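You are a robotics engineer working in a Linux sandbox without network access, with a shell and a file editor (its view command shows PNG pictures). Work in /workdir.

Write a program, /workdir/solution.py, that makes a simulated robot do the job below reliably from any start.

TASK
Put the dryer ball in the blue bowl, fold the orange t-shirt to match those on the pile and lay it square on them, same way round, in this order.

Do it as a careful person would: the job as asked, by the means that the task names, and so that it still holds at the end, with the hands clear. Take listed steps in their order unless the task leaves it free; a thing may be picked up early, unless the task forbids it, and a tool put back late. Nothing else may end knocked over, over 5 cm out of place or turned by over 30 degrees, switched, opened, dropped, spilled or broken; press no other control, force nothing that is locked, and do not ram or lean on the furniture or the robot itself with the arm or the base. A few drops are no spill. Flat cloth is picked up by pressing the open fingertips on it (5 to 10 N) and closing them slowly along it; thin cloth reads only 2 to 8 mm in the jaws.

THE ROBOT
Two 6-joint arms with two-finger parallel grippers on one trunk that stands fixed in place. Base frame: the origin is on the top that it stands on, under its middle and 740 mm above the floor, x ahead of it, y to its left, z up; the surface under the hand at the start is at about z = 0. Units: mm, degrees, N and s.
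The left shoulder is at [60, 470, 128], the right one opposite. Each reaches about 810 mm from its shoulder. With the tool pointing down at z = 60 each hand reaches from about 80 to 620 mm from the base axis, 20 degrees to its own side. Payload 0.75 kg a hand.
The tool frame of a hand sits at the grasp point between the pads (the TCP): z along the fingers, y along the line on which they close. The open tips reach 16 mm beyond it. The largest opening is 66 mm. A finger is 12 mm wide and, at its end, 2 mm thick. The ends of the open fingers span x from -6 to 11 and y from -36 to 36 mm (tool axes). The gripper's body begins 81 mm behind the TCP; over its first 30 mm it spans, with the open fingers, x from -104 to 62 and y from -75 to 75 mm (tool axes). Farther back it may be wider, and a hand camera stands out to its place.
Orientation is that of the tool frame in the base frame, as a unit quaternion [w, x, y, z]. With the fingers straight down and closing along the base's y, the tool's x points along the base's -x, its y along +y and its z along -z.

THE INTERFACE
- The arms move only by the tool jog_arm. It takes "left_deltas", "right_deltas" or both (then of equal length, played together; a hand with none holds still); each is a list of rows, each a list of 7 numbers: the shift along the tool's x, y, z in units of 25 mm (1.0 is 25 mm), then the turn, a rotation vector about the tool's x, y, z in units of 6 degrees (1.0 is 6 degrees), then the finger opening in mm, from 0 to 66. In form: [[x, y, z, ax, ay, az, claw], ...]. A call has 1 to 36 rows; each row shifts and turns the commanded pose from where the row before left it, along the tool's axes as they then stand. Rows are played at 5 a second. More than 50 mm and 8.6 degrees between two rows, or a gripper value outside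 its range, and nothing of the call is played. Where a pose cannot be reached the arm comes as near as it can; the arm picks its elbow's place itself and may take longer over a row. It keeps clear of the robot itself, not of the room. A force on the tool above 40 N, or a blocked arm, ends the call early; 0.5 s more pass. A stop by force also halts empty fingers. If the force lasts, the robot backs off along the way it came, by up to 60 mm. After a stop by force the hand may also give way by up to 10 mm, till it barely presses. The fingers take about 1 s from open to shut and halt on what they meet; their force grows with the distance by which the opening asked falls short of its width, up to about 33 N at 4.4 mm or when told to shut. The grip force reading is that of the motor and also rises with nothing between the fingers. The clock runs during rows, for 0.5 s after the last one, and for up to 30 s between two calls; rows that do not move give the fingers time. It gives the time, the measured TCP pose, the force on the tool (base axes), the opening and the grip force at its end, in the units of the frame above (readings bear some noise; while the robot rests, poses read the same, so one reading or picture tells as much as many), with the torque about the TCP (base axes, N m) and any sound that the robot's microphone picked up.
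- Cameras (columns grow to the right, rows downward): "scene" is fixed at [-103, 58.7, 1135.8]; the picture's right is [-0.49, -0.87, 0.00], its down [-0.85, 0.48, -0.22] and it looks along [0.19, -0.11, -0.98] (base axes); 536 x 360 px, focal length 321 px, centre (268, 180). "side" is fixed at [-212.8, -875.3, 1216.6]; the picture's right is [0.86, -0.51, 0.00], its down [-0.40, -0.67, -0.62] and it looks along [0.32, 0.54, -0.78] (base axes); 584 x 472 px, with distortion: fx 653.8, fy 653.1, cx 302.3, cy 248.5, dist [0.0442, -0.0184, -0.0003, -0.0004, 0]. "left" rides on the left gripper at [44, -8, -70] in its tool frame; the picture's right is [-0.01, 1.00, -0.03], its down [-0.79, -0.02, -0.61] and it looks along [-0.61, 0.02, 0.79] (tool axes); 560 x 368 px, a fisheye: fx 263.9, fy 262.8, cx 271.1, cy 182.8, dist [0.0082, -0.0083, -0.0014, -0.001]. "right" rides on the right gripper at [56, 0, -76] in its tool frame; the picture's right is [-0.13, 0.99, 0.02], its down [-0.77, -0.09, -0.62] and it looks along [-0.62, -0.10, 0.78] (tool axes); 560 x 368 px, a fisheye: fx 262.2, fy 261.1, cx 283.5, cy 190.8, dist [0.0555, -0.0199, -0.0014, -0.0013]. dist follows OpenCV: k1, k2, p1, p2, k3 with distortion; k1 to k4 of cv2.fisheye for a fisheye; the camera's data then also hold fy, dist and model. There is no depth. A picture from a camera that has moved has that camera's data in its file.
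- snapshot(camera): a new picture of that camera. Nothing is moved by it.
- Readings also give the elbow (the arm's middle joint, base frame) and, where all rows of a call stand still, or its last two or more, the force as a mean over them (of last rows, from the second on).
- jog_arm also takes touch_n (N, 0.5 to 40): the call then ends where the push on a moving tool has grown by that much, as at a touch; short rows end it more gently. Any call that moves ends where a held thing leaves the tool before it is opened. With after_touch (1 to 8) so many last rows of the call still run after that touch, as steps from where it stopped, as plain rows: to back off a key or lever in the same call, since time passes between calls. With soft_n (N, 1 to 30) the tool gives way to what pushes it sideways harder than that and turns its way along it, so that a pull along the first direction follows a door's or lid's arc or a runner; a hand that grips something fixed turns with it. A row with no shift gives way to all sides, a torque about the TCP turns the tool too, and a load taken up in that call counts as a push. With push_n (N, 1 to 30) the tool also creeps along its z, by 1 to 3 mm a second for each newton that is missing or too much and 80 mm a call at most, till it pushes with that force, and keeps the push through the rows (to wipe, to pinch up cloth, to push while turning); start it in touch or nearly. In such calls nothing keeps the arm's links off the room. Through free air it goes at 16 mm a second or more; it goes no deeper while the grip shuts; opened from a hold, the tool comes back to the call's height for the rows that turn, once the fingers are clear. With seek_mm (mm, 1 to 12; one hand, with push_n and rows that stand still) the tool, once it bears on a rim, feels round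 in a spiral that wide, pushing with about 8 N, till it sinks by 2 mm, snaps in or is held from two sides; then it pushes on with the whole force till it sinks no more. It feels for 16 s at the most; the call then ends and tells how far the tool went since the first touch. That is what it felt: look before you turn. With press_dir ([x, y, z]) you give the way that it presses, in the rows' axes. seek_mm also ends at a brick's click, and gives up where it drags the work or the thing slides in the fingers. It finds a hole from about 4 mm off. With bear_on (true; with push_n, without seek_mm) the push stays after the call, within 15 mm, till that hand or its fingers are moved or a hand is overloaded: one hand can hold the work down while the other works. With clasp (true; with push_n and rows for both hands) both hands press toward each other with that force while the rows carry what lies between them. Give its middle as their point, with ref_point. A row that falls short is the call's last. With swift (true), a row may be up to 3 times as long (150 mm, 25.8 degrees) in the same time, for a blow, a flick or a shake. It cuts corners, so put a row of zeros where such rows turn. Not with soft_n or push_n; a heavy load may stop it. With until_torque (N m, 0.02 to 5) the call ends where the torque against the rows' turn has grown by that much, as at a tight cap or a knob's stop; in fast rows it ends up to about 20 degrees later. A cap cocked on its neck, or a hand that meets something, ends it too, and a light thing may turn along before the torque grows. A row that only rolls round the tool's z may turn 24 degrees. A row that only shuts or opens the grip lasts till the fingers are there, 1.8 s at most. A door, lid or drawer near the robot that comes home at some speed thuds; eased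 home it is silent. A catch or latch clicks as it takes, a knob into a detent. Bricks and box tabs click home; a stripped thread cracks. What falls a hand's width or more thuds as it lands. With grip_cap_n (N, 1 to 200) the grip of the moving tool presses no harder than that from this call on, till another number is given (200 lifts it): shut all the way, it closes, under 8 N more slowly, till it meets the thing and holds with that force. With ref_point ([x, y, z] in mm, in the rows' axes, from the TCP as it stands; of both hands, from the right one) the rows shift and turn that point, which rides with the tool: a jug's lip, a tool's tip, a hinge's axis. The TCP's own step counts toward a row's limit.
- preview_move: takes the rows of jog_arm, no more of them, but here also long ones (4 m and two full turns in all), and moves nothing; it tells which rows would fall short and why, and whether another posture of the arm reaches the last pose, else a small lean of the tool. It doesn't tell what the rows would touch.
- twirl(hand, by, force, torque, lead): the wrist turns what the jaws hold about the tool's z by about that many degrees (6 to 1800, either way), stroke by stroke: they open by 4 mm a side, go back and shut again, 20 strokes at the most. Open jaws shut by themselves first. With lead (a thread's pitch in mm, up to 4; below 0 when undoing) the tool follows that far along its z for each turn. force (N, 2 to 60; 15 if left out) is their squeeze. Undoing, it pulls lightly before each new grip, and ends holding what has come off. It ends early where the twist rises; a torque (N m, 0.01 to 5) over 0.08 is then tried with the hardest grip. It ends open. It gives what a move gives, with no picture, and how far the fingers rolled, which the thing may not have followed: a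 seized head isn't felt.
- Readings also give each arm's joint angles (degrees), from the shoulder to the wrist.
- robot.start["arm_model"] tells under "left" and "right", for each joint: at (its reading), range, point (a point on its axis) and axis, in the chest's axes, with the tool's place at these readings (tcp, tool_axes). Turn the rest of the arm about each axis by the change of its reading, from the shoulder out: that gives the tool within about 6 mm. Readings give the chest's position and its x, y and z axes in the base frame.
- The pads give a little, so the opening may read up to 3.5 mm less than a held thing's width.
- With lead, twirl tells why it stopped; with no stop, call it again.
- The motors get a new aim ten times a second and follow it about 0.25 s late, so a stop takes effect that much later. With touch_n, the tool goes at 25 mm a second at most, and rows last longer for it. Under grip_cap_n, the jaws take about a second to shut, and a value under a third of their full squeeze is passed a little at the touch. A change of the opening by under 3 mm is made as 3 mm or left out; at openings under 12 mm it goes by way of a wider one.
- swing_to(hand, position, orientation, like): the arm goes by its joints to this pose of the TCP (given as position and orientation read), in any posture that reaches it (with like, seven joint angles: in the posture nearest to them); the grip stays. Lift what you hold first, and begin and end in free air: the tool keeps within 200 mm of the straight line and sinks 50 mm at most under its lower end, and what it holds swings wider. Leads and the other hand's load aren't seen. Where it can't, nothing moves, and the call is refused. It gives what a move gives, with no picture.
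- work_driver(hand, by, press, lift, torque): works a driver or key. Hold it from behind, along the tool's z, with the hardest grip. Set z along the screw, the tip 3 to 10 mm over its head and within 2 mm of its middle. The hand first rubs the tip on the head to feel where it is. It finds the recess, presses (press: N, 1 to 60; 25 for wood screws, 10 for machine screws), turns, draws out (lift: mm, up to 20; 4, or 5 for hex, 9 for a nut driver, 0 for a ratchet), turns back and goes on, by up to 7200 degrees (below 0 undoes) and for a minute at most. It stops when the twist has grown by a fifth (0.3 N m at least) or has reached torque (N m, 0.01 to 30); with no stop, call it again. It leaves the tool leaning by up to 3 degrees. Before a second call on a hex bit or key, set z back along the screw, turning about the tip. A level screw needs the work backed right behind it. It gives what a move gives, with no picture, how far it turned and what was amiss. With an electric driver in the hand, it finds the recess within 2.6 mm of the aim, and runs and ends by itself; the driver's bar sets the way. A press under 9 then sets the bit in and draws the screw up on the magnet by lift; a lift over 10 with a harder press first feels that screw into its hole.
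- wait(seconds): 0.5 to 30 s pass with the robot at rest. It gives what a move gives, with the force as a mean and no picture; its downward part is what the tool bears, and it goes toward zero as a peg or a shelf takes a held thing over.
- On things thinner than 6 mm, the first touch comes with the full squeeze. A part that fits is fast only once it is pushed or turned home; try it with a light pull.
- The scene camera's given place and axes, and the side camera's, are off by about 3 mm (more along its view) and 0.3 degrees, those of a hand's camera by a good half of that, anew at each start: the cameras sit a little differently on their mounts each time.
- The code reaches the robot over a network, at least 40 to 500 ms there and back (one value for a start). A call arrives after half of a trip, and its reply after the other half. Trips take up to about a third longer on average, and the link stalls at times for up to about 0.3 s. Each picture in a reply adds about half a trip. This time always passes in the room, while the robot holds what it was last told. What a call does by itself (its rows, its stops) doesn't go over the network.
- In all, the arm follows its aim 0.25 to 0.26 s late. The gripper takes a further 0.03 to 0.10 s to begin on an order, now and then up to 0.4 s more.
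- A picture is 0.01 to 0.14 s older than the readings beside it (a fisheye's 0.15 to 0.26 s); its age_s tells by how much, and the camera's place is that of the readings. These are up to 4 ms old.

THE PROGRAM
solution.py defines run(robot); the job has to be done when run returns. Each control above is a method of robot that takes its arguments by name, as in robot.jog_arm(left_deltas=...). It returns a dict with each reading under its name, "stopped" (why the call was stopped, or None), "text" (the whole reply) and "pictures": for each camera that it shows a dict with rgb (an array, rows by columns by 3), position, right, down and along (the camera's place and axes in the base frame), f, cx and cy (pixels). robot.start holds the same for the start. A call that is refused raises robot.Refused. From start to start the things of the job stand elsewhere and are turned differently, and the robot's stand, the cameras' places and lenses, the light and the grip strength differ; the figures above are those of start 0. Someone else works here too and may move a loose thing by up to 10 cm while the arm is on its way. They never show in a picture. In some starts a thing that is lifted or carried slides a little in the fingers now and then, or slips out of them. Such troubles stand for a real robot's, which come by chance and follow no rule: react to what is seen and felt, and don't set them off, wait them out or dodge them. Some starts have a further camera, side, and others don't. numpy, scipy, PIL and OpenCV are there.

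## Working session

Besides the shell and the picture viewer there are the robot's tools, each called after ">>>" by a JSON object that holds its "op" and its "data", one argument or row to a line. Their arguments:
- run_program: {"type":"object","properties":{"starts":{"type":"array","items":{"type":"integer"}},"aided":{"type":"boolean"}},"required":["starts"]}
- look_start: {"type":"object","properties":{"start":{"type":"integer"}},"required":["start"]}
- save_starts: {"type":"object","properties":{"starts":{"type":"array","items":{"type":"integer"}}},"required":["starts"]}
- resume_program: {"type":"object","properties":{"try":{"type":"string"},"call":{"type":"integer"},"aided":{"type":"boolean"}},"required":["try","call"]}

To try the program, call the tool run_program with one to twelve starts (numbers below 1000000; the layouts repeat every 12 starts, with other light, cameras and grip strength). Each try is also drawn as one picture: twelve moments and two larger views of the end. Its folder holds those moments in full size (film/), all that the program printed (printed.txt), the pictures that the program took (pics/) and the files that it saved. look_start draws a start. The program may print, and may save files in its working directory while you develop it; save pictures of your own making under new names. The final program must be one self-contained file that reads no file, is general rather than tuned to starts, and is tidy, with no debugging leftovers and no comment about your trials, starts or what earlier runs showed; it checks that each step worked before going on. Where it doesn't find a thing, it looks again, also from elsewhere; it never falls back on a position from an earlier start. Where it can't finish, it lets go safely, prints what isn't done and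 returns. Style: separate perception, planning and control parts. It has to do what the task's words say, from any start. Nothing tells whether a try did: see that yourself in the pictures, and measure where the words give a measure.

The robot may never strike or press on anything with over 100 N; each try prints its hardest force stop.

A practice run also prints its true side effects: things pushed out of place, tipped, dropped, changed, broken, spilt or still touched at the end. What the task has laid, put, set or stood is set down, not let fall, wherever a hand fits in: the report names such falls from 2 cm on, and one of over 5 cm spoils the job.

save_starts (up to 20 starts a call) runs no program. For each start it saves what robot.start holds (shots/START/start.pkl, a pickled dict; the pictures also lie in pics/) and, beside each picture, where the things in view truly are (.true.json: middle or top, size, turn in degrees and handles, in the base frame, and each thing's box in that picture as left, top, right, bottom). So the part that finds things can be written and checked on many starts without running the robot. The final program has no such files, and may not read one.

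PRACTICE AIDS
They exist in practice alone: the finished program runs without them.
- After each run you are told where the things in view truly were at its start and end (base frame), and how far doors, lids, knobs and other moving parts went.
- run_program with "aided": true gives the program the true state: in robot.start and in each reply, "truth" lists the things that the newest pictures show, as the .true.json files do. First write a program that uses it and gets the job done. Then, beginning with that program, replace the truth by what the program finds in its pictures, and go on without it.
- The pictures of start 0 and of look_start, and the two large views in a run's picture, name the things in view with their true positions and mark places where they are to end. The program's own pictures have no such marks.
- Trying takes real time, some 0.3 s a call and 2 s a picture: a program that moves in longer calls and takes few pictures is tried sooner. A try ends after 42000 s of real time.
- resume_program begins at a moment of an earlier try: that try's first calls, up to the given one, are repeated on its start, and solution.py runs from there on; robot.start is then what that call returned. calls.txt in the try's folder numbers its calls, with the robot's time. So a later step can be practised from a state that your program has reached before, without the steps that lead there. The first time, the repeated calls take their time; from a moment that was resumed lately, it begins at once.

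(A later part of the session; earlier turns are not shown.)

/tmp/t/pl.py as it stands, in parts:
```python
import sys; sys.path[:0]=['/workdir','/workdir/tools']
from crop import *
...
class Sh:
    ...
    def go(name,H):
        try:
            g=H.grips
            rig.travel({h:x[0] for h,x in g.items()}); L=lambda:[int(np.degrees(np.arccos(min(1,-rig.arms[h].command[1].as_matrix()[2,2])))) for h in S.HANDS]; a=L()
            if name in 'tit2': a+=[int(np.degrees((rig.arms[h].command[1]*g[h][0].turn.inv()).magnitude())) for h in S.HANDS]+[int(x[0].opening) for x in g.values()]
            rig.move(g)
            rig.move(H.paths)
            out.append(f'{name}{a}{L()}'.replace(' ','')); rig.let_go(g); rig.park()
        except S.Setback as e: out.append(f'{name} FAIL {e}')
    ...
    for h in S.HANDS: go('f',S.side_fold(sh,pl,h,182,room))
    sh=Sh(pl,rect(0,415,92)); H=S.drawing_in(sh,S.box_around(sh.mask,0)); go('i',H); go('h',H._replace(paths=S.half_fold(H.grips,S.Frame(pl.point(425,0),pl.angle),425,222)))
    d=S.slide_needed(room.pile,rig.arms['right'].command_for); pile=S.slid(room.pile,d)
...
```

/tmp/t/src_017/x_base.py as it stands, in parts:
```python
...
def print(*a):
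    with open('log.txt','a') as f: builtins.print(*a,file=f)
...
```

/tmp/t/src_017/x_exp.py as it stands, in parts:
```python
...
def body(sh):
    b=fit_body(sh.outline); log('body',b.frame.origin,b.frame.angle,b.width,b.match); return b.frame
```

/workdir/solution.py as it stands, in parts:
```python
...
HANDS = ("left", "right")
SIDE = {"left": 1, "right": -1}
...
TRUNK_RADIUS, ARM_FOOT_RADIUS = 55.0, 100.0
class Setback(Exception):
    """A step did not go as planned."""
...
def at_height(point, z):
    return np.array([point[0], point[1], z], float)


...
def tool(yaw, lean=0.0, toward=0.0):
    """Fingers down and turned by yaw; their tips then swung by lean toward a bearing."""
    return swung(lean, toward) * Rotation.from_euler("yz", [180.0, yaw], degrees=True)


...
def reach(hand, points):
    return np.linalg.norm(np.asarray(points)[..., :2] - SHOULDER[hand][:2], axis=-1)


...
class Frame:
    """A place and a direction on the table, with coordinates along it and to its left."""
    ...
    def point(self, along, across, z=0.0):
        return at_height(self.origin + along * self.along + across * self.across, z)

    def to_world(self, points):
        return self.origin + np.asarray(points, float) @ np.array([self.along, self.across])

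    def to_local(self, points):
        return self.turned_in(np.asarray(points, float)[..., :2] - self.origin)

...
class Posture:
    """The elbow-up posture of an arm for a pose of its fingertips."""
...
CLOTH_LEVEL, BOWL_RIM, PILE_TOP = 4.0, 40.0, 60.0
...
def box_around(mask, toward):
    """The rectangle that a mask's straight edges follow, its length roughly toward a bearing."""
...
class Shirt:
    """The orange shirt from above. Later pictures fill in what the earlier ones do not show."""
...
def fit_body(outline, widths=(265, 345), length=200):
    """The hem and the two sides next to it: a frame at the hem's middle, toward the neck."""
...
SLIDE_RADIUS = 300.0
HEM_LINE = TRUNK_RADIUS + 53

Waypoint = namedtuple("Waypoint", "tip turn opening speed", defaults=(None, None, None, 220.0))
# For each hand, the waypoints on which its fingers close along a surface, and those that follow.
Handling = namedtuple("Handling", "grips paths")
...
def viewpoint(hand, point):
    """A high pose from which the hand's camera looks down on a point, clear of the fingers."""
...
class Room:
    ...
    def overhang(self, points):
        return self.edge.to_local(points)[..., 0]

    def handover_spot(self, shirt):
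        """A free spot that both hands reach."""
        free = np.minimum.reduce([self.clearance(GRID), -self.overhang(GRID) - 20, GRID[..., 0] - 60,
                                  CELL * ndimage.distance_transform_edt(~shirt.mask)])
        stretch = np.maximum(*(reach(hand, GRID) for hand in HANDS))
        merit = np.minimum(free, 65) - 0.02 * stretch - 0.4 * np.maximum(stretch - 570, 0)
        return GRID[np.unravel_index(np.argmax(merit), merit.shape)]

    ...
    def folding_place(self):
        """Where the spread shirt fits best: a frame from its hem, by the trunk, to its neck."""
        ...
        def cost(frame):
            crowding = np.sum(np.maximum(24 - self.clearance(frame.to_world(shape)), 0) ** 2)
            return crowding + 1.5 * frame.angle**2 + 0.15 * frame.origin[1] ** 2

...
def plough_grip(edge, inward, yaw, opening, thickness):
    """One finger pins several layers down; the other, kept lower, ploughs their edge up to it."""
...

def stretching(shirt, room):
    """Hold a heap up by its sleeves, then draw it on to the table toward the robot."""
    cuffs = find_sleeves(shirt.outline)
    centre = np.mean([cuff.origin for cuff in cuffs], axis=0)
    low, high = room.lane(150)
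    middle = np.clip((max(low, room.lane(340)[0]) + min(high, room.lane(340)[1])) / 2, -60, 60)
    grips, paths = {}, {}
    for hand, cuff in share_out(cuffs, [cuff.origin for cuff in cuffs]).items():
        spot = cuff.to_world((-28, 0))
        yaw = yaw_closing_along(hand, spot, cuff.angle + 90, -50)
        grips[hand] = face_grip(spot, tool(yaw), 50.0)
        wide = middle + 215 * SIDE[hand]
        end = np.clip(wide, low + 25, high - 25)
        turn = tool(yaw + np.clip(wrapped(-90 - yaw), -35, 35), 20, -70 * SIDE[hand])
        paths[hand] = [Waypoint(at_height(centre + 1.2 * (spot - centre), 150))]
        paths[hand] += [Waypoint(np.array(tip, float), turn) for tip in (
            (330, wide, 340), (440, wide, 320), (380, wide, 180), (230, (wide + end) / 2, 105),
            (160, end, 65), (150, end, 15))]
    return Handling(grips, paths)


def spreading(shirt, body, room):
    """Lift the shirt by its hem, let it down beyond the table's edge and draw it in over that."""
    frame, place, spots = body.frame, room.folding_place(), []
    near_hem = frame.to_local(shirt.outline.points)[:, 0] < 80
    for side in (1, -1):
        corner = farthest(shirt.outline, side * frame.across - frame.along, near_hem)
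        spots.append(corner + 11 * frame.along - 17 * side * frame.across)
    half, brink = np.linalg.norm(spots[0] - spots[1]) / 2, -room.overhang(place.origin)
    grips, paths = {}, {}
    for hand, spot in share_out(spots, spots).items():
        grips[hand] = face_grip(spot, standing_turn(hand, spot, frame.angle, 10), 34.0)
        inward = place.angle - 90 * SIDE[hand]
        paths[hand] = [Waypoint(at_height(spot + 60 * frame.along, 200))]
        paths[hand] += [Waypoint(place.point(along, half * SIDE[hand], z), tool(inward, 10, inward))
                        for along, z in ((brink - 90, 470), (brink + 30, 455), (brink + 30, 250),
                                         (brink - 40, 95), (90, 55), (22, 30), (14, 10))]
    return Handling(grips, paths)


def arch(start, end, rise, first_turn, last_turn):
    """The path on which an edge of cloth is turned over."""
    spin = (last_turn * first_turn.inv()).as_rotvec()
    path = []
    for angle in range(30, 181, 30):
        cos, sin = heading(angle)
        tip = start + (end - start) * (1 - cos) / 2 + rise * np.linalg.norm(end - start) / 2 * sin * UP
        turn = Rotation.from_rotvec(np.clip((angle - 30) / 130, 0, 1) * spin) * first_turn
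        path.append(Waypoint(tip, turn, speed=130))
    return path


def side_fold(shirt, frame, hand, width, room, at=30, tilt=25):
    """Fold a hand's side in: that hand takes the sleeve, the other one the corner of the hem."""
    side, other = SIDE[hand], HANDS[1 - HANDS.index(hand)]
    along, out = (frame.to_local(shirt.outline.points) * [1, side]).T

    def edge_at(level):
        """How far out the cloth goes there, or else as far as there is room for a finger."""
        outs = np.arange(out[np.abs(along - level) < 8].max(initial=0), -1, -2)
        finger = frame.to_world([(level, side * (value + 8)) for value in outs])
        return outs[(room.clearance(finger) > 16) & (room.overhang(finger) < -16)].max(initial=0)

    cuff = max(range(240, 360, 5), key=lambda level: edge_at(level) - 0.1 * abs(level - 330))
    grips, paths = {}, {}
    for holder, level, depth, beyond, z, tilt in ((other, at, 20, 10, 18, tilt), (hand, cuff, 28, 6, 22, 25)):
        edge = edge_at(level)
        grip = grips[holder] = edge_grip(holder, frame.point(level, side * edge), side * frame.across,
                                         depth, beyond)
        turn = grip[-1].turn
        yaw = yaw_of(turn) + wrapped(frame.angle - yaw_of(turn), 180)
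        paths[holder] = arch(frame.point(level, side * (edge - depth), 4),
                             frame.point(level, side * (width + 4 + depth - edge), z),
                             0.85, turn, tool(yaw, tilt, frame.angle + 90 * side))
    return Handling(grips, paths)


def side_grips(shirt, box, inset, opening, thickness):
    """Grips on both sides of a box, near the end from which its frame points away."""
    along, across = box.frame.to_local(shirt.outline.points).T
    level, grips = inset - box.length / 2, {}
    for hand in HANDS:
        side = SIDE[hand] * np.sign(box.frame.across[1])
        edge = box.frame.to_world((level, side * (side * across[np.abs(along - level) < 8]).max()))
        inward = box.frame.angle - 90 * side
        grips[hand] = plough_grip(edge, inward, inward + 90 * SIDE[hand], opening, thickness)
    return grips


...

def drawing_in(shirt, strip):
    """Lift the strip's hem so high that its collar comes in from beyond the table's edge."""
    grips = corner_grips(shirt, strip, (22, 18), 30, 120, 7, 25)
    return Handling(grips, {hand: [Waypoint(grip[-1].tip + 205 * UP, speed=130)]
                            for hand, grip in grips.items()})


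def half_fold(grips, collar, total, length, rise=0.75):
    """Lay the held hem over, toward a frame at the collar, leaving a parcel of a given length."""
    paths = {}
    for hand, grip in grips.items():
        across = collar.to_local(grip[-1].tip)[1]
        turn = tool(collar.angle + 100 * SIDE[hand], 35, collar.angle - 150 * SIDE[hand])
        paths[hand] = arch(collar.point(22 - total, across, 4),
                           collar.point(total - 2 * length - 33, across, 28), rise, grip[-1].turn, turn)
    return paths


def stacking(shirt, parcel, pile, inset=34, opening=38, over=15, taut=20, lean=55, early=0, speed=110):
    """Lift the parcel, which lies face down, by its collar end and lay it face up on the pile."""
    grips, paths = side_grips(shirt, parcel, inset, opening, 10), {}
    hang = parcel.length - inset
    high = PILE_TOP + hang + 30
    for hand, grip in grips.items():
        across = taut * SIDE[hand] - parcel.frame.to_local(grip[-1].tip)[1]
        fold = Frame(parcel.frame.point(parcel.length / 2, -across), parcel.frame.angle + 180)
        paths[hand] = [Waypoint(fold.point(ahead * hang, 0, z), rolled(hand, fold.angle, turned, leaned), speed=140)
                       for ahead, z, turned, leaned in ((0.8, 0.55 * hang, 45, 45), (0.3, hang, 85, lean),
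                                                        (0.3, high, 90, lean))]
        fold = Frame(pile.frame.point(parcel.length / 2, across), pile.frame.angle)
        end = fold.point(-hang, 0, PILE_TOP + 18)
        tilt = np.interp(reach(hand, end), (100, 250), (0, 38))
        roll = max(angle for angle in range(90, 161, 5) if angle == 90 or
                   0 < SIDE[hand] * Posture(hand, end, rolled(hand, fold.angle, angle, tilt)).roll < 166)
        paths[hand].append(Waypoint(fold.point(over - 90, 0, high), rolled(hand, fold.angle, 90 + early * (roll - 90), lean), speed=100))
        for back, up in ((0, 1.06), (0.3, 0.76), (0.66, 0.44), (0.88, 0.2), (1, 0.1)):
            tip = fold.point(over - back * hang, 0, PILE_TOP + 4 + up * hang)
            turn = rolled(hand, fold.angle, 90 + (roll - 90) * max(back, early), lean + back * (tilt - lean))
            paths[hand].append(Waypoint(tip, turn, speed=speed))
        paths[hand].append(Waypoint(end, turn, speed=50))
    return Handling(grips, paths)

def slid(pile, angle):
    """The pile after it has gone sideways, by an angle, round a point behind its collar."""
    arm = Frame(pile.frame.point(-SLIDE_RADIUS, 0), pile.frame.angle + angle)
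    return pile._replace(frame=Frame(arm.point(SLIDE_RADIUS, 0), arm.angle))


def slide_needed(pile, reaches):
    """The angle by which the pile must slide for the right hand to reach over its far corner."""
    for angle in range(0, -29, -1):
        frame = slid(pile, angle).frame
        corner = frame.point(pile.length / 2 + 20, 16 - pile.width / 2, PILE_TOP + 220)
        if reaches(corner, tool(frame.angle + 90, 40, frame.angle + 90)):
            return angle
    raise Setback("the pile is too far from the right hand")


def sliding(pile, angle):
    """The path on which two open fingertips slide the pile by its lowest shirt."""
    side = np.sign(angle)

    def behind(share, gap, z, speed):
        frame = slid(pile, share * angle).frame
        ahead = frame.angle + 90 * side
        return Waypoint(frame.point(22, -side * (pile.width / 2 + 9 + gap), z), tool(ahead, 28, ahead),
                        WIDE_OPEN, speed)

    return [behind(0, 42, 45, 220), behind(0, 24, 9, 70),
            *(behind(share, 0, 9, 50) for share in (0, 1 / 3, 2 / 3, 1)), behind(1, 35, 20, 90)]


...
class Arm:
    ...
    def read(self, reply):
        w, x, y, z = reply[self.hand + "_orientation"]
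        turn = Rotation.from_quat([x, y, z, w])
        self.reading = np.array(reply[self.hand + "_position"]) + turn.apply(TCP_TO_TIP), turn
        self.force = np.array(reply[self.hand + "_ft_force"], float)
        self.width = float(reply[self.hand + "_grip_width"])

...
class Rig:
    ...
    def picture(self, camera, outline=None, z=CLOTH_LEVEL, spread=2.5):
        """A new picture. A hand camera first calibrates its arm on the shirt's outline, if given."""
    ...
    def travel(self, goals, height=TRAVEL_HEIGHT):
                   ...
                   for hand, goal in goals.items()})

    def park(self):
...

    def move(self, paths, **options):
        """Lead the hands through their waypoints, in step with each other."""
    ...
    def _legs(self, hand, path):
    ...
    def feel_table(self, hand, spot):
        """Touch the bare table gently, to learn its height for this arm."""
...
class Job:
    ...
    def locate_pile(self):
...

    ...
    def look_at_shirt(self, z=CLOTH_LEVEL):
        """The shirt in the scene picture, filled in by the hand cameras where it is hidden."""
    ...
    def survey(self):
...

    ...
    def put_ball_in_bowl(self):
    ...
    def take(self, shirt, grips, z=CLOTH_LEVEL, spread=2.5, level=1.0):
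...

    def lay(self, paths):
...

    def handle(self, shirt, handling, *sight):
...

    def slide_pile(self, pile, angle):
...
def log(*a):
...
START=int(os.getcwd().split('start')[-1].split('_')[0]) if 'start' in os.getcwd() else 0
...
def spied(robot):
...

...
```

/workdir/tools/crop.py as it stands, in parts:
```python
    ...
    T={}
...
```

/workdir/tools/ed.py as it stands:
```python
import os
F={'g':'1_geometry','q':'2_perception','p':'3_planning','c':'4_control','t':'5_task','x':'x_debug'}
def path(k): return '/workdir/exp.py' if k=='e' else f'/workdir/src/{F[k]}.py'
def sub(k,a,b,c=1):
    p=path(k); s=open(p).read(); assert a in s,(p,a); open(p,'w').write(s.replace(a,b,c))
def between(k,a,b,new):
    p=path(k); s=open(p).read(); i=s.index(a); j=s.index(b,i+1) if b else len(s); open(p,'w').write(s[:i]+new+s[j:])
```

View /workdir/v/a.png

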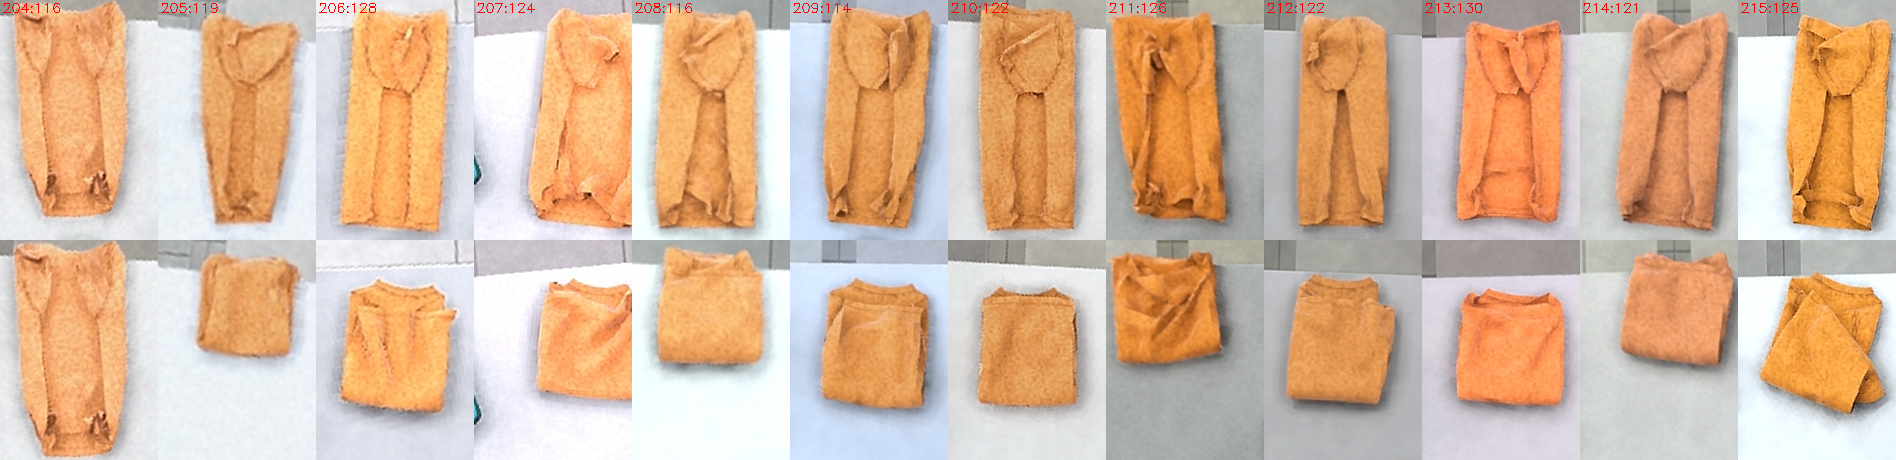

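```bash
cd /workdir
cat > /tmp/t/e7.py <<'E'
import sys; sys.path.insert(0,'/workdir/tools')
from ed import *
between('p','def side_grips','def slid(','''def drawing_in(shirt, strip):
    """Lift the strip's hem so high that its collar comes in from beyond the table's edge."""
    hem = Frame(strip.frame.point(HEM_INSET - strip.length / 2, 0), strip.frame.angle)
    grips = side_grips(shirt, hem, 32, V['thick'])
    return Handling(grips, {
        hand: [Waypoint(hem.point(0, across, z), rolled(hand, hem.angle, roll, 50), speed=130)
               for z, roll in ((70, 150), (205, 110))]
        for hand, across in taut(grips, hem, V['t2']).items()})


def half_fold(grips, collar):
    """Lay the lifted hem over to just short of a frame at the collar's end."""
    return {hand: [Waypoint(collar.point(-V['inset'] - back, across, z), rolled(hand, collar.angle, roll, lean),
                            speed=120)
                   for back, z, roll, lean in ((185, 172, 90, 50), (92, 155, 60, 50), (25, 104, 35, 45),
                                               (0, 30, 15, 40))]
            for hand, across in taut(grips, collar, V['t2']).items()}


def laying_on(pile, hand, across, length, beyond):
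    """The path on which a hanging parcel touches down beyond the pile's fold and is drawn on to it."""
    fold, hang = Frame(pile.frame.point(length / 2, across), pile.frame.angle), length - V['inset']
    end = fold.point(-hang, 0, PILE_TOP + 18)
    lean = np.interp(reach(hand, end), (100, 250), (0, 38))
    roll = fullest_roll(hand, end, fold.angle, lean) - 90
    path = [Waypoint(fold.point(beyond - 90, 0, PILE_TOP + hang + 30),
                     rolled(hand, fold.angle, 90 + 0.8 * roll, 55), speed=100)]
    for back, up in ((0, 1.06), (0.3, 0.76), (0.66, 0.44), (0.88, 0.2), (1, 0.1)):
        turn = rolled(hand, fold.angle, 90 + max(back, 0.8) * roll, 55 + back * (lean - 55))
        path.append(Waypoint(fold.point(beyond - back * hang, 0, PILE_TOP + 4 + up * hang), turn, speed=110))
    return path + [Waypoint(end, turn, speed=50)]


def stacking(shirt, parcel, pile, beyond):
    """Lift the parcel, which lies face down, by its collar end and lay it face up on the pile."""
    held = Frame(parcel.frame.point(parcel.length / 2 - V['inset'], 0), parcel.frame.angle)
    grips, paths = side_grips(shirt, Frame(held.origin, held.angle + 180), 38, 9), {}
    hang = parcel.length - V['inset']
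    for hand, across in taut(grips, held, V['t3']).items():
        paths[hand] = [Waypoint(held.point(-back * hang, across, z), rolled(hand, held.angle, roll, lean), speed=140)
                       for back, z, roll, lean in ((0.2, 0.55 * hang, 45, 45), (0.7, hang, 85, 55),
                                                   (0.7, PILE_TOP + hang + 30, 90, 55))]
        paths[hand] += laying_on(pile, hand, across, parcel.length, beyond)
    return Handling(grips, paths)


''')
sub('p','def stretching','''def side_grips(shirt, frame, opening, thickness):
    """Grips on both sides of the cloth, abreast of a frame that points away from its nearer end."""
    along, across = frame.to_local(shirt.outline.points).T
    grips = {}
    for hand in HANDS:
        side = SIDE[hand] * np.sign(frame.across[1])
        edge = frame.to_world((0, side * (side * across[np.abs(along) < 8]).max()))
        grips[hand] = plough_grip(edge, frame.angle - 90 * side, frame.angle + 180, opening, thickness)
    return grips


def taut(grips, frame, pull):
    """How far to the left of a frame each hand must be to pull the cloth between the grips taut."""
    return {hand: frame.to_local(grip[-1].tip)[1] + pull * SIDE[hand] for hand, grip in grips.items()}


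def rolled(hand, ahead, roll, lean):
    """A hand that points inward from its side of a bearing, rolled over about its fingers."""
    return tool(ahead - roll * SIDE[hand], lean, ahead - 90 * SIDE[hand])


def fullest_roll(hand, tip, ahead, lean):
    """How far the wrist lets such a hand roll over."""
    return max((roll for roll in range(90, 161, 5)
                if 0 < SIDE[hand] * Posture(hand, tip, rolled(hand, ahead, roll, lean)).roll < 164), default=90)


def stretching''')
between('p','def spreading','def arch','''def spreading(shirt, body, room):
    """Lift the shirt by its hem, let it down beyond the table's edge and draw it in over that."""
    hem, place = Frame(body.frame.point(HEM_INSET - 4, 0), body.frame.angle), room.folding_place()
    grips, paths = side_grips(shirt, hem, V['o1'], 1), {}
    half = np.linalg.norm(grips["left"][-1].tip - grips["right"][-1].tip) / 2 + V['t1']
    brink = -room.overhang(place.origin)
    for hand, grip in grips.items():
        paths[hand] = [Waypoint(grip[-1].tip + at_height(60 * hem.along, 200), rolled(hand, hem.angle + 180, 55, 45))]
        paths[hand] += [Waypoint(place.point(along, half * SIDE[hand], z), rolled(hand, place.angle, roll, lean))
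                        for along, z, roll, lean in (
                            (brink - 90, 465, 90, 65), (brink + 30, 450, 90, 70), (brink + 30, 250, 95, 55),
                            (brink - 40, 95, 120, 45), (90, 55, 155, 40), (24, 30, 165, 40), (16, 13, 165, 40))]
    return Handling(grips, paths)


''')
sub('p','def side_fold(shirt, frame, hand, width, room, at=30, tilt=25):','def side_fold(shirt, frame, hand, width, room):')
sub('p','''    for holder, level, depth, beyond, z, tilt in ((other, at, 20, 10, 18, tilt), (hand, cuff, 28, 6, 22, 25)):''','''    for holder, level, depth, beyond, ease, z, tilt in ((other, 28, 20, 10, 4, 18, 45), (hand, cuff, 28, 6, 6, 22, 25)):''')
sub('p','(width + 4 + depth - edge)','(width + ease + depth - edge)')
between('p','def slide_needed','def sliding','''def reach_beyond(pile, length, reaches):
    """How far beyond the pile's fold the right hand can take a parcel; None if not even near it."""
    return next((beyond for beyond in range(34, -21, -2)
                 if all(reaches(step.tip + [4, 4, 0], step.turn) for step in laying_on(pile, "right", -60, length, beyond)[:3])),
                None)


def slide_needed(pile, parcel, reaches):
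    """The angle by which the pile must slide toward the right hand, leaving room beside the parcel."""
    corner = parcel.frame.point(parcel.length / 2 - V['inset'], parcel.width / 2)
    for angle in range(0, -29, -1):
        beyond = reach_beyond(slid(pile, angle), parcel.length, reaches)
        gap = -slid(pile, angle).frame.to_local(corner)[1] - pile.width / 2
        if beyond is not None and (beyond >= 30 or gap < 55):
            log('slide', angle, beyond, gap)
            return angle
    raise Setback("the pile is too far from the right hand")


''')
sub('p','HEM_LINE = TRUNK_RADIUS + 53\n','HEM_LINE = TRUNK_RADIUS + 53\nHEM_INSET = 20.0\nV = dict(o1=28, t1=14, thick=4, t2=12, t3=20, inset=38)\n')
sub('p','0.15 * frame.origin[1] ** 2','0.15 * frame.origin[1] ** 2 + max(frame.point(290, 0)[1], 0) ** 2')
E
python3 /tmp/t/e7.py; cat > exp.py <<'E'

def run(robot):
    try: go(robot)
    except Exception as e: log('FAIL',traceback.format_exc()); print('FAIL',repr(e)[:90])
def go(robot):
    j=spied(robot); rig=j.rig; k=START%12
    V.update(inset=[38,52][k%2],t1=[12,20][k//2%2],t3=[20,20,27][k%3]); log(V)
    j.survey(); spot=j.room.handover_spot(j.look_at_shirt())
    for h in HANDS:
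        rig.feel_table(h,spot); rig.park()
    try: j.put_ball_in_bowl()
    except Setback: j.put_ball_in_bowl()
    room=j.room
    def do(sh,H,*a,z=4):
        j.handle(sh,H,*a); return j.look_at_shirt(z)
    sh=j.look_at_shirt(); sh=do(sh,stretching(sh,room),20,8)
    sh=do(sh,spreading(sh,fit_body(sh.outline),room))
    b=fit_body(sh.outline); log(b,b.frame.to_local(sh.outline.points).max(0),b.frame.to_local(sh.outline.points).min(0))
    for h in HANDS: sh=do(sh,side_fold(sh,b.frame,h,182,room))
    strip=box_around(sh.mask,b.frame.angle); log('strip',strip); F=strip.frame
    H=drawing_in(sh,strip); j.take(sh,H.grips,8,4)
    rig.move(H.paths); loc=F.to_local(Shirt([rig.picture('scene')]).outline.points); log('collar',F.point(loc[:,0].max(),0))
    j.lay(half_fold(H.grips,Frame(F.point(loc[:,0].max(),0),F.angle))); sh=j.look_at_shirt(12)
    parcel=box_around(sh.mask,0); log('parcel',parcel)
    pile=home=j.locate_pile(); R=rig.arms['right'].command_for; a=slide_needed(pile,parcel,R)
    if a: j.slide_pile(pile,a); pile=j.locate_pile()
    by=reach_beyond(pile,parcel.length,R); log('beyond',by)
    sh=do(sh,stacking(sh,parcel,pile,by),12,4,z=80); log('final',box_around(sh.mask,pile.frame.angle)); rig.picture('side')
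    rig.travel({'left':viewpoint('left',pile.frame.origin)}); rig.picture('left'); rig.park()
    if a<-3: j.slide_pile(pile,-a)
    rig.picture('scene')
E
./mk; python3 - <<'E'
s=open('/tmp/t/pl.py').read()
i=s.index("    sh=Sh(pl,rect(0,415,92))")
s=s[:i]+'''    sh=Sh(pl,rect(0,415,92)); H=S.drawing_in(sh,S.box_around(sh.mask,0)); P=S.half_fold(H.grips,S.Frame(pl.point(320,0),pl.angle)); go('h',H._replace(paths={h:H.paths[h]+P[h] for h in P}))
    sh=Sh(pl,rect(95,320,92)); parcel=S.box_around(sh.mask,0); R=rig.arms['right'].command_for
    S.log=lambda *a:out.append(np.round(a[1:])); d=S.slide_needed(room.pile,parcel,R); S.log=lambda *a:0; pile=S.slid(room.pile,d)
    for p,a in ((room.pile,d),(pile,-d)):
        if d: w=S.sliding(p,a); rig.travel({'left':w[0]}); rig.move({'left':w}); rig.park()
    go('t',S.stacking(sh,parcel,pile,S.reach_beyond(pile,parcel.length,R)))
    print(k,pl,pile.frame,*out)
'''
s=s.replace("            rig.move(H.paths)\n","""            for h in g:
                r=[S.Posture(h,*c[0]).roll for c in rig._legs(h,g[h][-1:]+H.paths[h])]
                if np.abs(np.diff(r)).max()>170: out.append(f'WRAP {h} {np.int_(r)}')
            rig.move(H.paths)
""").replace("name in 'tit2'","0")
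open('/tmp/t/pl.py','w').write(s)
E
python3 /tmp/t/pl.py
```

```text
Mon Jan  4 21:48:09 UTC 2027
0 F([108.   0.],0.0) F([324.4 295.1],-16.0) s2[2,2][24,24] f[0,31][18,33] f[32,0][33,18] h[7,7][40,40] [-17.  34.  87.] t[13,13][32,43]
1 F([108.  -4.],-3.0) F([292.6 256.4],-1.0) s2[2,2][28,22] f[0,30][20,31] f[28,0][33,14] h[7,7][39,39] [-7. 34. 93.] t[13,13][27,37]
2 F([108.   0.],0.0) F([297.7 295.4],-9.0) s2[2,2][24,24] f[0,31][17,33] f[32,0][33,18] h[7,7][40,40] [-12.  34.  97.] t[13,13][24,39]
3 F([108. -44.],-5.0) F([239.6 228.7],12.0) s2[2,2][30,22] f[0,0][21,29] f[37,0][37,16] h[7,7][39,39] [ -5.  32. 146.] t[13,13][26,37]
4 F([108. -16.],5.0) F([281.8 300.7],-7.0) WRAP right [  37  -40  -57  -77  -84 -126 -164  165  150] s2[2,2][22,41] f[0,26][15,33] f[33,0][31,17] WRAP right [-113  169  -72  -78  -58  -34  -17] h[7,7][39,39] [-6. 30. 98.] t[13,13][19,39]
5 F([108.  -4.],-3.0) F([304.1 292.3],-10.0) s2[2,2][28,22] f[0,30][20,31] f[28,0][33,15] h[7,7][39,39] [ -4.  34. 111.] t[13,13][26,39]
6 F([108.   0.],0.0) F([316.9 264.3],-6.0) s2[2,2][24,24] f[0,31][18,33] f[32,0][33,17] h[7,7][40,40] [-18.  34.  74.] t[13,13][31,37]
7 F([108.  32.],-6.0) F([318.  280.8],-10.0) WRAP left [ -37   39   56   94   82  126  166 -165 -160] s2[2,2][40,22] f[0,37][19,33] f[21,0][33,15] WRAP left [ 116 -170   75   80   60   36   19] h[7,7][39,40] [-20.  34.  81.] t[13,13][30,38]
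8 F([108.   0.],0.0) F([291.9 310.5],-17.0) s2[2,2][24,24] f[0,31][18,33] f[32,0][33,16] h[7,7][40,40] [-16.  34.  91.] t[13,13][23,47]
9 F([108. -16.],-1.0) F([204. 274.],2.0) s2[2,2][26,24] f[0,25][17,31] f[33,0][33,16] h[7,7][39,39] [  0.  34. 120.] t[13,13][10,37]
10 F([108.  -8.],-2.0) F([279.  306.7],-12.0) s2[2,2][26,24] f[0,32][18,31] f[29,0][33,16] h[7,7][39,39] [ -2.  34. 114.] t[13,13][19,43]
11 F([108. -16.],-1.0) F([281.5 239.3],4.0) s2[2,2][26,24] f[0,25][19,31] f[33,0][33,16] h[7,7][39,39] [-11.  34.  86.] t[13,13][29,37]
```

```bash
cd /workdir && cat > /tmp/t/e8.py <<'E'
import sys; sys.path.insert(0,'/workdir/tools')
from ed import *
sub('p','(90, 55, 155, 40), (24, 30, 165, 40), (16, 13, 165, 40)','(90, 55, 155, 28), (24, 30, 165, 22), (16, 11, 165, 22)')
sub('p','''rolled(hand, hem.angle, roll, 50), speed=130)
               for z, roll in ((70, 150), (205, 110))]''','''rolled(hand, hem.angle, roll, lean), speed=130)
               for z, roll, lean in ((70, 150, 28), (205, 110, 45))]''')
E
python3 /tmp/t/e8.py; ./mk; python3 /tmp/t/pl.py | grep 'WRAP\|FAIL'
```

```text
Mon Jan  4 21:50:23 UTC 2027
```

>>> {"op": "run_program", "data": {
  "starts": [204,205,206,207,208,209,210,211,212,213,214,215],
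  "aided": true
}}

```text
start 204: the program ran to its end; ended at 257 s after 132 calls; force stops 0; side effects: none; picture: runs/028_start204/film.png
truly, at the start (base frame, mm): dryer ball middle [100.0, 258.0, 27.0], turned 71.0 degrees; blue bowl top [272.0, -494.0, 3.0], turned 97.0 degrees; orange t-shirt middle [270.0, -110.0, 20.0], its own corners (two of the hem, then the upper outer ends) [[311.0, -109.0, 2.0], [319.0, -85.0, 1.0], [238.0, -19.0, 1.0], [392.0, -172.0, 1.0]], the middle of its top edge [281.0, -158.0, 1.0], 28% lying open; folded t-shirt middle [336.0, 383.0, 51.0], turned 91.0 degrees; folded t-shirt middle [328.0, 375.0, 30.0], turned 92.0 degrees; folded t-shirt middle [334.0, 384.0, 10.0], turned 89.0 degrees; enamel bowl middle [272.0, -494.0, 19.0], turned 97.0 degrees; side brush middle [265.0, 832.0, 41.0], turned 88.0 degrees
truly, at the end (base frame, mm): dryer ball middle [275.0, -492.0, 31.0], turned -18.0 degrees; blue bowl top [272.0, -494.0, 3.0], turned 97.0 degrees; orange t-shirt middle [347.0, 390.0, 70.0], its own corners (two of the hem, then the upper outer ends) [[243.0, 276.0, 19.0], [270.0, 446.0, 70.0], [309.0, 439.0, 79.0], [356.0, 411.0, 67.0]], the middle of its top edge [241.0, 376.0, 63.0], 32% lying open; folded t-shirt middle [338.0, 386.0, 51.0], turned 93.0 degrees; folded t-shirt middle [330.0, 376.0, 30.0], turned 94.0 degrees; enamel bowl middle [272.0, -494.0, 19.0], turned 97.0 degrees; folded t-shirt middle [335.0, 380.0, 10.0], turned 91.0 degrees; side brush middle [265.0, 832.0, 41.0], turned 88.0 degrees; side brush middle [105.0, 838.0, 41.0], turned 88.0 degrees

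start 205: the program ran to its end; ended at 246 s after 133 calls; force stops 0; side effects: none; picture: runs/028_start205/film.png
truly, at the start (base frame, mm): dryer ball middle [56.0, 200.0, 26.0], turned -123.0 degrees; blue bowl top [237.0, -402.0, 3.0], turned 83.0 degrees; orange t-shirt middle [157.0, -86.0, 20.0], its own corners (two of the hem, then the upper outer ends) [[199.0, -91.0, 2.0], [209.0, -69.0, 0.0], [139.0, 8.0, 0.0], [269.0, -166.0, 1.0]], the middle of its top edge [161.0, -135.0, 0.0], 28% lying open; enamel bowl middle [237.0, -402.0, 20.0], turned 83.0 degrees; folded t-shirt middle [291.0, 293.0, 51.0], turned 96.0 degrees; folded t-shirt middle [285.0, 283.0, 30.0], turned 97.0 degrees; folded t-shirt middle [289.0, 289.0, 9.0], turned 95.0 degrees; side brush middle [284.0, 767.0, 39.0], turned 84.0 degrees
truly, at the end (base frame, mm): dryer ball middle [236.0, -404.0, 30.0], turned -130.0 degrees; blue bowl top [237.0, -402.0, 3.0], turned 83.0 degrees; orange t-shirt middle [310.0, 282.0, 76.0], its own corners (two of the hem, then the upper outer ends) [[232.0, 205.0, 65.0], [221.0, 341.0, 72.0], [306.0, 254.0, 67.0], [366.0, 251.0, 73.0]], the middle of its top edge [204.0, 275.0, 65.0], 29% lying open; enamel bowl middle [237.0, -402.0, 20.0], turned 83.0 degrees; folded t-shirt middle [293.0, 284.0, 51.0], turned 96.0 degrees; folded t-shirt middle [286.0, 274.0, 30.0], turned 97.0 degrees; folded t-shirt middle [291.0, 277.0, 9.0], turned 95.0 degrees; side brush middle [284.0, 767.0, 39.0], turned 84.0 degrees; side brush middle [125.0, 784.0, 39.0], turned 84.0 degrees

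start 206: the program ran to its end; ended at 210 s after 106 calls; force stops 1, the hardest at 46 N; side effects: child tee is still touched; picture: runs/028_start206/film.png
truly, at the start (base frame, mm): dryer ball middle [105.0, 292.0, 21.0], turned 118.0 degrees; blue bowl top [294.0, -416.0, -2.0], turned 52.0 degrees; orange t-shirt middle [205.0, -49.0, 15.0], its own corners (two of the hem, then the upper outer ends) [[239.0, -72.0, -4.0], [259.0, -58.0, -4.0], [233.0, 43.0, -5.0], [267.0, -171.0, -4.0]], the middle of its top edge [185.0, -94.0, -5.0], 29% lying open; enamel bowl middle [294.0, -416.0, 13.0], turned 52.0 degrees; folded t-shirt middle [301.0, 358.0, 46.0], turned 93.0 degrees; folded t-shirt middle [294.0, 351.0, 25.0], turned 95.0 degrees; folded t-shirt middle [300.0, 360.0, 4.0], turned 92.0 degrees
truly, at the end (base frame, mm): dryer ball middle [292.0, -414.0, 25.0], turned 44.0 degrees; blue bowl top [294.0, -416.0, -2.0], turned 52.0 degrees; orange t-shirt middle [351.0, -5.0, 0.0], its own corners (two of the hem, then the upper outer ends) [[123.0, -49.0, 2.0], [147.0, 67.0, 6.0], [465.0, -32.0, 7.0], [469.0, -11.0, 16.0]], the middle of its top edge [494.0, -8.0, -67.0], 50% lying open; folded t-shirt middle [294.0, 351.0, 25.0], turned 95.0 degrees; folded t-shirt middle [301.0, 358.0, 46.0], turned 93.0 degrees; folded t-shirt middle [300.0, 360.0, 4.0], turned 92.0 degrees; enamel bowl middle [294.0, -416.0, 13.0], turned 52.0 degrees
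FAIL Setback('a move was cut short (stopped in row 5 (left hand): the force on the tool passed

start 207: the program ran to its end; ended at 260 s after 118 calls; force stops 0; side effects: none; picture: runs/028_start207/film.png
truly, at the start (base frame, mm): dryer ball middle [18.0, 328.0, 21.0], turned -59.0 degrees; blue bowl top [158.0, -292.0, 0.0], turned 103.0 degrees; orange t-shirt middle [242.0, -38.0, 17.0], its own corners (two of the hem, then the upper outer ends) [[281.0, -51.0, -1.0], [296.0, -32.0, -2.0], [244.0, 59.0, -3.0], [334.0, -139.0, -2.0]], the middle of its top edge [235.0, -86.0, -3.0], 29% lying open; folded t-shirt middle [233.0, 254.0, 48.0], turned 107.0 degrees; folded t-shirt middle [229.0, 243.0, 27.0], turned 108.0 degrees; folded t-shirt middle [232.0, 250.0, 6.0], turned 105.0 degrees; enamel bowl middle [158.0, -292.0, 17.0], turned 103.0 degrees
truly, at the end (base frame, mm): dryer ball middle [154.0, -297.0, 25.0], turned -63.0 degrees; blue bowl top [158.0, -292.0, 0.0], turned 103.0 degrees; orange t-shirt middle [301.0, -68.0, 11.0], its own corners (two of the hem, then the upper outer ends) [[382.0, -187.0, 11.0], [394.0, -6.0, 9.0], [331.0, -70.0, 6.0], [351.0, -70.0, 9.0]], the middle of its top edge [421.0, -76.0, -2.0], 32% lying open; folded t-shirt middle [235.0, 258.0, 48.0], turned 105.0 degrees; folded t-shirt middle [229.0, 243.0, 27.0], turned 107.0 degrees; folded t-shirt middle [232.0, 251.0, 6.0], turned 105.0 degrees; enamel bowl middle [158.0, -292.0, 17.0], turned 103.0 degrees
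FAIL Setback("a move was cut short (stopped in row 16 (left hand): the arm was blocked (arm nea

start 208: the program ran to its end; ended at 196 s after 98 calls; force stops 1, the hardest at 46 N; side effects: child tee is still touched; picture: runs/028_start208/film.png
truly, at the start (base frame, mm): dryer ball middle [73.0, 311.0, 24.0], turned 72.0 degrees; blue bowl top [357.0, -252.0, 4.0], turned 75.0 degrees; orange t-shirt middle [249.0, 45.0, 21.0], its own corners (two of the hem, then the upper outer ends) [[280.0, 17.0, 2.0], [301.0, 28.0, 1.0], [290.0, 132.0, 1.0], [293.0, -85.0, 2.0]], the middle of its top edge [224.0, 3.0, 1.0], 28% lying open; folded t-shirt middle [284.0, 332.0, 52.0], turned 89.0 degrees; enamel bowl middle [357.0, -252.0, 20.0], turned 75.0 degrees; folded t-shirt middle [276.0, 326.0, 31.0], turned 90.0 degrees; folded t-shirt middle [283.0, 334.0, 10.0], turned 88.0 degrees
truly, at the end (base frame, mm): dryer ball middle [361.0, -250.0, 28.0], turned 31.0 degrees; blue bowl top [357.0, -252.0, 4.0], turned 75.0 degrees; orange t-shirt middle [345.0, 2.0, 6.0], its own corners (two of the hem, then the upper outer ends) [[130.0, -36.0, 31.0], [139.0, 32.0, 4.0], [461.0, -35.0, 14.0], [449.0, 41.0, 37.0]], the middle of its top edge [497.0, 15.0, -62.0], 44% lying open; enamel bowl middle [357.0, -252.0, 20.0], turned 75.0 degrees; folded t-shirt middle [276.0, 326.0, 31.0], turned 90.0 degrees; folded t-shirt middle [284.0, 332.0, 52.0], turned 89.0 degrees; folded t-shirt middle [283.0, 334.0, 10.0], turned 88.0 degrees
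FAIL Setback('a move was cut short (stopped in row 5 (left hand): the force on the tool passed

start 209: the program ran to its end; ended at 174 s after 89 calls; force stops 0; side effects: child tee is still touched; picture: runs/028_start209/film.png
truly, at the start (base frame, mm): dryer ball middle [72.0, 268.0, 24.0], turned 17.0 degrees; blue bowl top [266.0, -323.0, 2.0], turned 69.0 degrees; orange t-shirt middle [296.0, -90.0, 18.0], its own corners (two of the hem, then the upper outer ends) [[328.0, -117.0, 0.0], [349.0, -104.0, -1.0], [333.0, -1.0, -1.0], [346.0, -218.0, -1.0]], the middle of its top edge [272.0, -133.0, -1.0], 29% lying open; enamel bowl middle [266.0, -323.0, 17.0], turned 69.0 degrees; folded t-shirt middle [307.0, 313.0, 50.0], turned 84.0 degrees; folded t-shirt middle [301.0, 312.0, 28.0], turned 85.0 degrees; folded t-shirt middle [308.0, 320.0, 8.0], turned 82.0 degrees
truly, at the end (base frame, mm): dryer ball middle [275.0, -316.0, 27.0], turned -22.0 degrees; blue bowl top [266.0, -323.0, 2.0], turned 69.0 degrees; orange t-shirt middle [349.0, -51.0, 1.0], its own corners (two of the hem, then the upper outer ends) [[112.0, -149.0, 7.0], [137.0, 38.0, 3.0], [480.0, 1.0, 8.0], [454.0, -210.0, 0.0]], the middle of its top edge [488.0, -42.0, -70.0], 66% lying open; enamel bowl middle [266.0, -323.0, 17.0], turned 69.0 degrees
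FAIL Setback('a move was cut short (out of reach)')

start 210: the program ran to its end; ended at 227 s after 103 calls; force stops 1, the hardest at 45 N; side effects: child tee is still touched; picture: runs/028_start210/film.png
truly, at the start (base frame, mm): dryer ball middle [23.0, 187.0, 17.0], turned -88.0 degrees; blue bowl top [365.0, -310.0, -6.0], turned 94.0 degrees; orange t-shirt middle [180.0, -134.0, 11.0], its own corners (two of the hem, then the upper outer ends) [[211.0, -162.0, -7.0], [232.0, -150.0, -8.0], [219.0, -46.0, -9.0], [226.0, -264.0, -8.0]], the middle of its top edge [155.0, -177.0, -8.0], 28% lying open; enamel bowl middle [365.0, -310.0, 11.0], turned 94.0 degrees; folded t-shirt middle [312.0, 358.0, 42.0], turned 102.0 degrees; folded t-shirt middle [307.0, 350.0, 21.0], turned 103.0 degrees; folded t-shirt middle [311.0, 355.0, 0.0], turned 100.0 degrees
truly, at the end (base frame, mm): dryer ball middle [368.0, -308.0, 21.0], turned -127.0 degrees; blue bowl top [365.0, -310.0, -6.0], turned 94.0 degrees; orange t-shirt middle [351.0, -12.0, -6.0], its own corners (two of the hem, then the upper outer ends) [[118.0, -69.0, -5.0], [147.0, 32.0, -2.0], [462.0, -55.0, 10.0], [445.0, 22.0, 12.0]], the middle of its top edge [497.0, -23.0, -77.0], 48% lying open; enamel bowl middle [365.0, -310.0, 11.0], turned 94.0 degrees; folded t-shirt middle [307.0, 350.0, 21.0], turned 103.0 degrees; folded t-shirt middle [312.0, 358.0, 42.0], turned 102.0 degrees; folded t-shirt middle [311.0, 355.0, 0.0], turned 100.0 degrees
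FAIL Setback('a move was cut short (stopped in row 4 (right hand): the force on the tool passed

start 211: the program ran to its end; ended at 155 s after 85 calls; force stops 0; side effects: child tee is still touched; picture: runs/028_start211/film.png
truly, at the start (base frame, mm): dryer ball middle [33.0, 269.0, 16.0], turned -140.0 degrees; blue bowl top [150.0, -222.0, -6.0], turned 103.0 degrees; orange t-shirt middle [242.0, 55.0, 11.0], its own corners (two of the hem, then the upper outer ends) [[281.0, 40.0, -7.0], [297.0, 59.0, -8.0], [248.0, 151.0, -9.0], [330.0, -50.0, -8.0]], the middle of its top edge [233.0, 7.0, -8.0], 29% lying open; folded t-shirt middle [318.0, 385.0, 42.0], turned 100.0 degrees; folded t-shirt middle [312.0, 374.0, 21.0], turned 101.0 degrees; folded t-shirt middle [316.0, 382.0, 0.0], turned 98.0 degrees; enamel bowl middle [150.0, -222.0, 9.0], turned 103.0 degrees
truly, at the end (base frame, mm): dryer ball middle [146.0, -232.0, 20.0], turned -136.0 degrees; blue bowl top [150.0, -222.0, -6.0], turned 103.0 degrees; orange t-shirt middle [345.0, 9.0, -8.0], its own corners (two of the hem, then the upper outer ends) [[103.0, -97.0, 7.0], [143.0, 172.0, -6.0], [483.0, 207.0, -7.0], [455.0, -149.0, 7.0]], the middle of its top edge [504.0, -20.0, -61.0], 88% lying open; folded t-shirt middle [312.0, 374.0, 21.0], turned 101.0 degrees; folded t-shirt middle [316.0, 382.0, 0.0], turned 98.0 degrees; folded t-shirt middle [318.0, 385.0, 42.0], turned 100.0 degrees; enamel bowl middle [150.0, -222.0, 9.0], turned 103.0 degrees
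FAIL Setback('a move was cut short (out of reach)')

start 212: the program ran to its end; ended at 303 s after 134 calls; force stops 0; side effects: none; picture: runs/028_start212/film.png
truly, at the start (base frame, mm): dryer ball middle [11.0, 204.0, 25.0], turned -77.0 degrees; blue bowl top [224.0, -253.0, 3.0], turned 101.0 degrees; orange t-shirt middle [243.0, 22.0, 20.0], its own corners (two of the hem, then the upper outer ends) [[284.0, 13.0, 1.0], [297.0, 34.0, 0.0], [236.0, 118.0, 0.0], [346.0, -69.0, 1.0]], the middle of its top edge [242.0, -27.0, 0.0], 29% lying open; enamel bowl middle [224.0, -253.0, 19.0], turned 101.0 degrees; folded t-shirt middle [305.0, 393.0, 51.0], turned 89.0 degrees; folded t-shirt middle [297.0, 386.0, 30.0], turned 90.0 degrees; folded t-shirt middle [305.0, 394.0, 9.0], turned 88.0 degrees
truly, at the end (base frame, mm): dryer ball middle [222.0, -254.0, 29.0], turned -82.0 degrees; blue bowl top [224.0, -253.0, 3.0], turned 101.0 degrees; orange t-shirt middle [322.0, 407.0, 76.0], its own corners (two of the hem, then the upper outer ends) [[200.0, 296.0, 75.0], [225.0, 444.0, 79.0], [335.0, 423.0, 99.0], [313.0, 377.0, 83.0]], the middle of its top edge [294.0, 487.0, 88.0], 32% lying open; folded t-shirt middle [303.0, 377.0, 51.0], turned 90.0 degrees; folded t-shirt middle [295.0, 369.0, 30.0], turned 91.0 degrees; folded t-shirt middle [301.0, 375.0, 9.0], turned 89.0 degrees; enamel bowl middle [224.0, -253.0, 19.0], turned 101.0 degrees; side brush middle [245.0, 907.0, 40.0], turned 88.0 degrees

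start 213: the program ran to its end; ended at 248 s after 142 calls; force stops 0; side effects: none; picture: runs/028_start213/film.png
truly, at the start (base frame, mm): dryer ball middle [-4.0, 279.0, 23.0], turned 82.0 degrees; blue bowl top [240.0, -349.0, 2.0], turned 61.0 degrees; orange t-shirt middle [230.0, 13.0, 19.0], its own corners (two of the hem, then the upper outer ends) [[270.0, 0.0, 1.0], [285.0, 20.0, -1.0], [231.0, 109.0, -1.0], [325.0, -87.0, 0.0]], the middle of its top edge [225.0, -36.0, -1.0], 29% lying open; folded t-shirt middle [204.0, 274.0, 50.0], turned 92.0 degrees; folded t-shirt middle [196.0, 268.0, 29.0], turned 93.0 degrees; enamel bowl middle [240.0, -349.0, 18.0], turned 61.0 degrees; folded t-shirt middle [204.0, 277.0, 8.0], turned 90.0 degrees
truly, at the end (base frame, mm): dryer ball middle [226.0, -341.0, 27.0], turned 64.0 degrees; blue bowl top [237.0, -347.0, 2.0], turned 61.0 degrees; orange t-shirt middle [241.0, 246.0, 57.0], its own corners (two of the hem, then the upper outer ends) [[144.0, 148.0, 14.0], [247.0, 182.0, 37.0], [218.0, 409.0, 9.0], [222.0, 188.0, 69.0]], the middle of its top edge [130.0, 264.0, 62.0], 35% lying open; enamel bowl middle [237.0, -347.0, 18.0], turned 61.0 degrees; folded t-shirt middle [186.0, 275.0, 50.0], turned 92.0 degrees; folded t-shirt middle [196.0, 268.0, 29.0], turned 93.0 degrees; folded t-shirt middle [204.0, 277.0, 8.0], turned 90.0 degrees; side brush middle [192.0, 840.0, 39.0], turned 91.0 degrees

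start 214: the program ran to its end; ended at 206 s after 103 calls; force stops 1, the hardest at 52 N; side effects: child tee is still touched; picture: runs/028_start214/film.png
truly, at the start (base frame, mm): dryer ball middle [-5.0, 331.0, 19.0], turned 40.0 degrees; blue bowl top [257.0, -308.0, -2.0], turned 53.0 degrees; orange t-shirt middle [179.0, -21.0, 15.0], its own corners (two of the hem, then the upper outer ends) [[221.0, -27.0, -3.0], [232.0, -6.0, -4.0], [165.0, 74.0, -5.0], [289.0, -104.0, -4.0]], the middle of its top edge [182.0, -70.0, -4.0], 29% lying open; enamel bowl middle [257.0, -308.0, 15.0], turned 53.0 degrees; folded t-shirt middle [281.0, 317.0, 46.0], turned 80.0 degrees; folded t-shirt middle [275.0, 320.0, 25.0], turned 81.0 degrees; folded t-shirt middle [282.0, 324.0, 4.0], turned 79.0 degrees
truly, at the end (base frame, mm): dryer ball middle [247.0, -300.0, 23.0], turned 85.0 degrees; blue bowl top [255.0, -304.0, -2.0], turned 56.0 degrees; orange t-shirt middle [349.0, -28.0, 0.0], its own corners (two of the hem, then the upper outer ends) [[119.0, -76.0, 15.0], [137.0, 38.0, 8.0], [452.0, -47.0, 7.0], [449.0, -4.0, 37.0]], the middle of its top edge [484.0, -44.0, -77.0], 46% lying open; enamel bowl middle [255.0, -304.0, 15.0], turned 56.0 degrees; folded t-shirt middle [275.0, 320.0, 25.0], turned 81.0 degrees; folded t-shirt middle [282.0, 324.0, 4.0], turned 79.0 degrees; folded t-shirt middle [281.0, 317.0, 46.0], turned 80.0 degrees
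FAIL Setback('a move was cut short (stopped in row 4 (right hand): the force on the tool passed

start 215: the program ran to its end; ended at 205 s after 103 calls; force stops 1, the hardest at 51 N; side effects: child tee is still touched; picture: runs/028_start215/film.png
truly, at the start (base frame, mm): dryer ball middle [52.0, 163.0, 23.0], turned 119.0 degrees; blue bowl top [221.0, -325.0, 0.0], turned 64.0 degrees; orange t-shirt middle [160.0, -83.0, 17.0], its own corners (two of the hem, then the upper outer ends) [[192.0, -110.0, -1.0], [213.0, -98.0, -3.0], [197.0, 6.0, -3.0], [210.0, -211.0, -2.0]], the middle of its top edge [136.0, -127.0, -3.0], 29% lying open; enamel bowl middle [221.0, -325.0, 17.0], turned 64.0 degrees; folded t-shirt middle [272.0, 296.0, 48.0], turned 105.0 degrees; folded t-shirt middle [267.0, 287.0, 27.0], turned 106.0 degrees; folded t-shirt middle [271.0, 292.0, 6.0], turned 104.0 degrees
truly, at the end (base frame, mm): dryer ball middle [221.0, -330.0, 27.0], turned 123.0 degrees; blue bowl top [221.0, -325.0, 0.0], turned 64.0 degrees; orange t-shirt middle [354.0, -35.0, 1.0], its own corners (two of the hem, then the upper outer ends) [[137.0, -62.0, -2.0], [164.0, 36.0, 5.0], [474.0, -3.0, 22.0], [465.0, -19.0, 30.0]], the middle of its top edge [480.0, -63.0, -89.0], 45% lying open; enamel bowl middle [221.0, -325.0, 17.0], turned 64.0 degrees; folded t-shirt middle [267.0, 287.0, 27.0], turned 106.0 degrees; folded t-shirt middle [272.0, 296.0, 48.0], turned 105.0 degrees; folded t-shirt middle [271.0, 292.0, 6.0], turned 104.0 degrees
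FAIL Setback('a move was cut short (stopped in row 4 (left hand): the force on the tool passed
```

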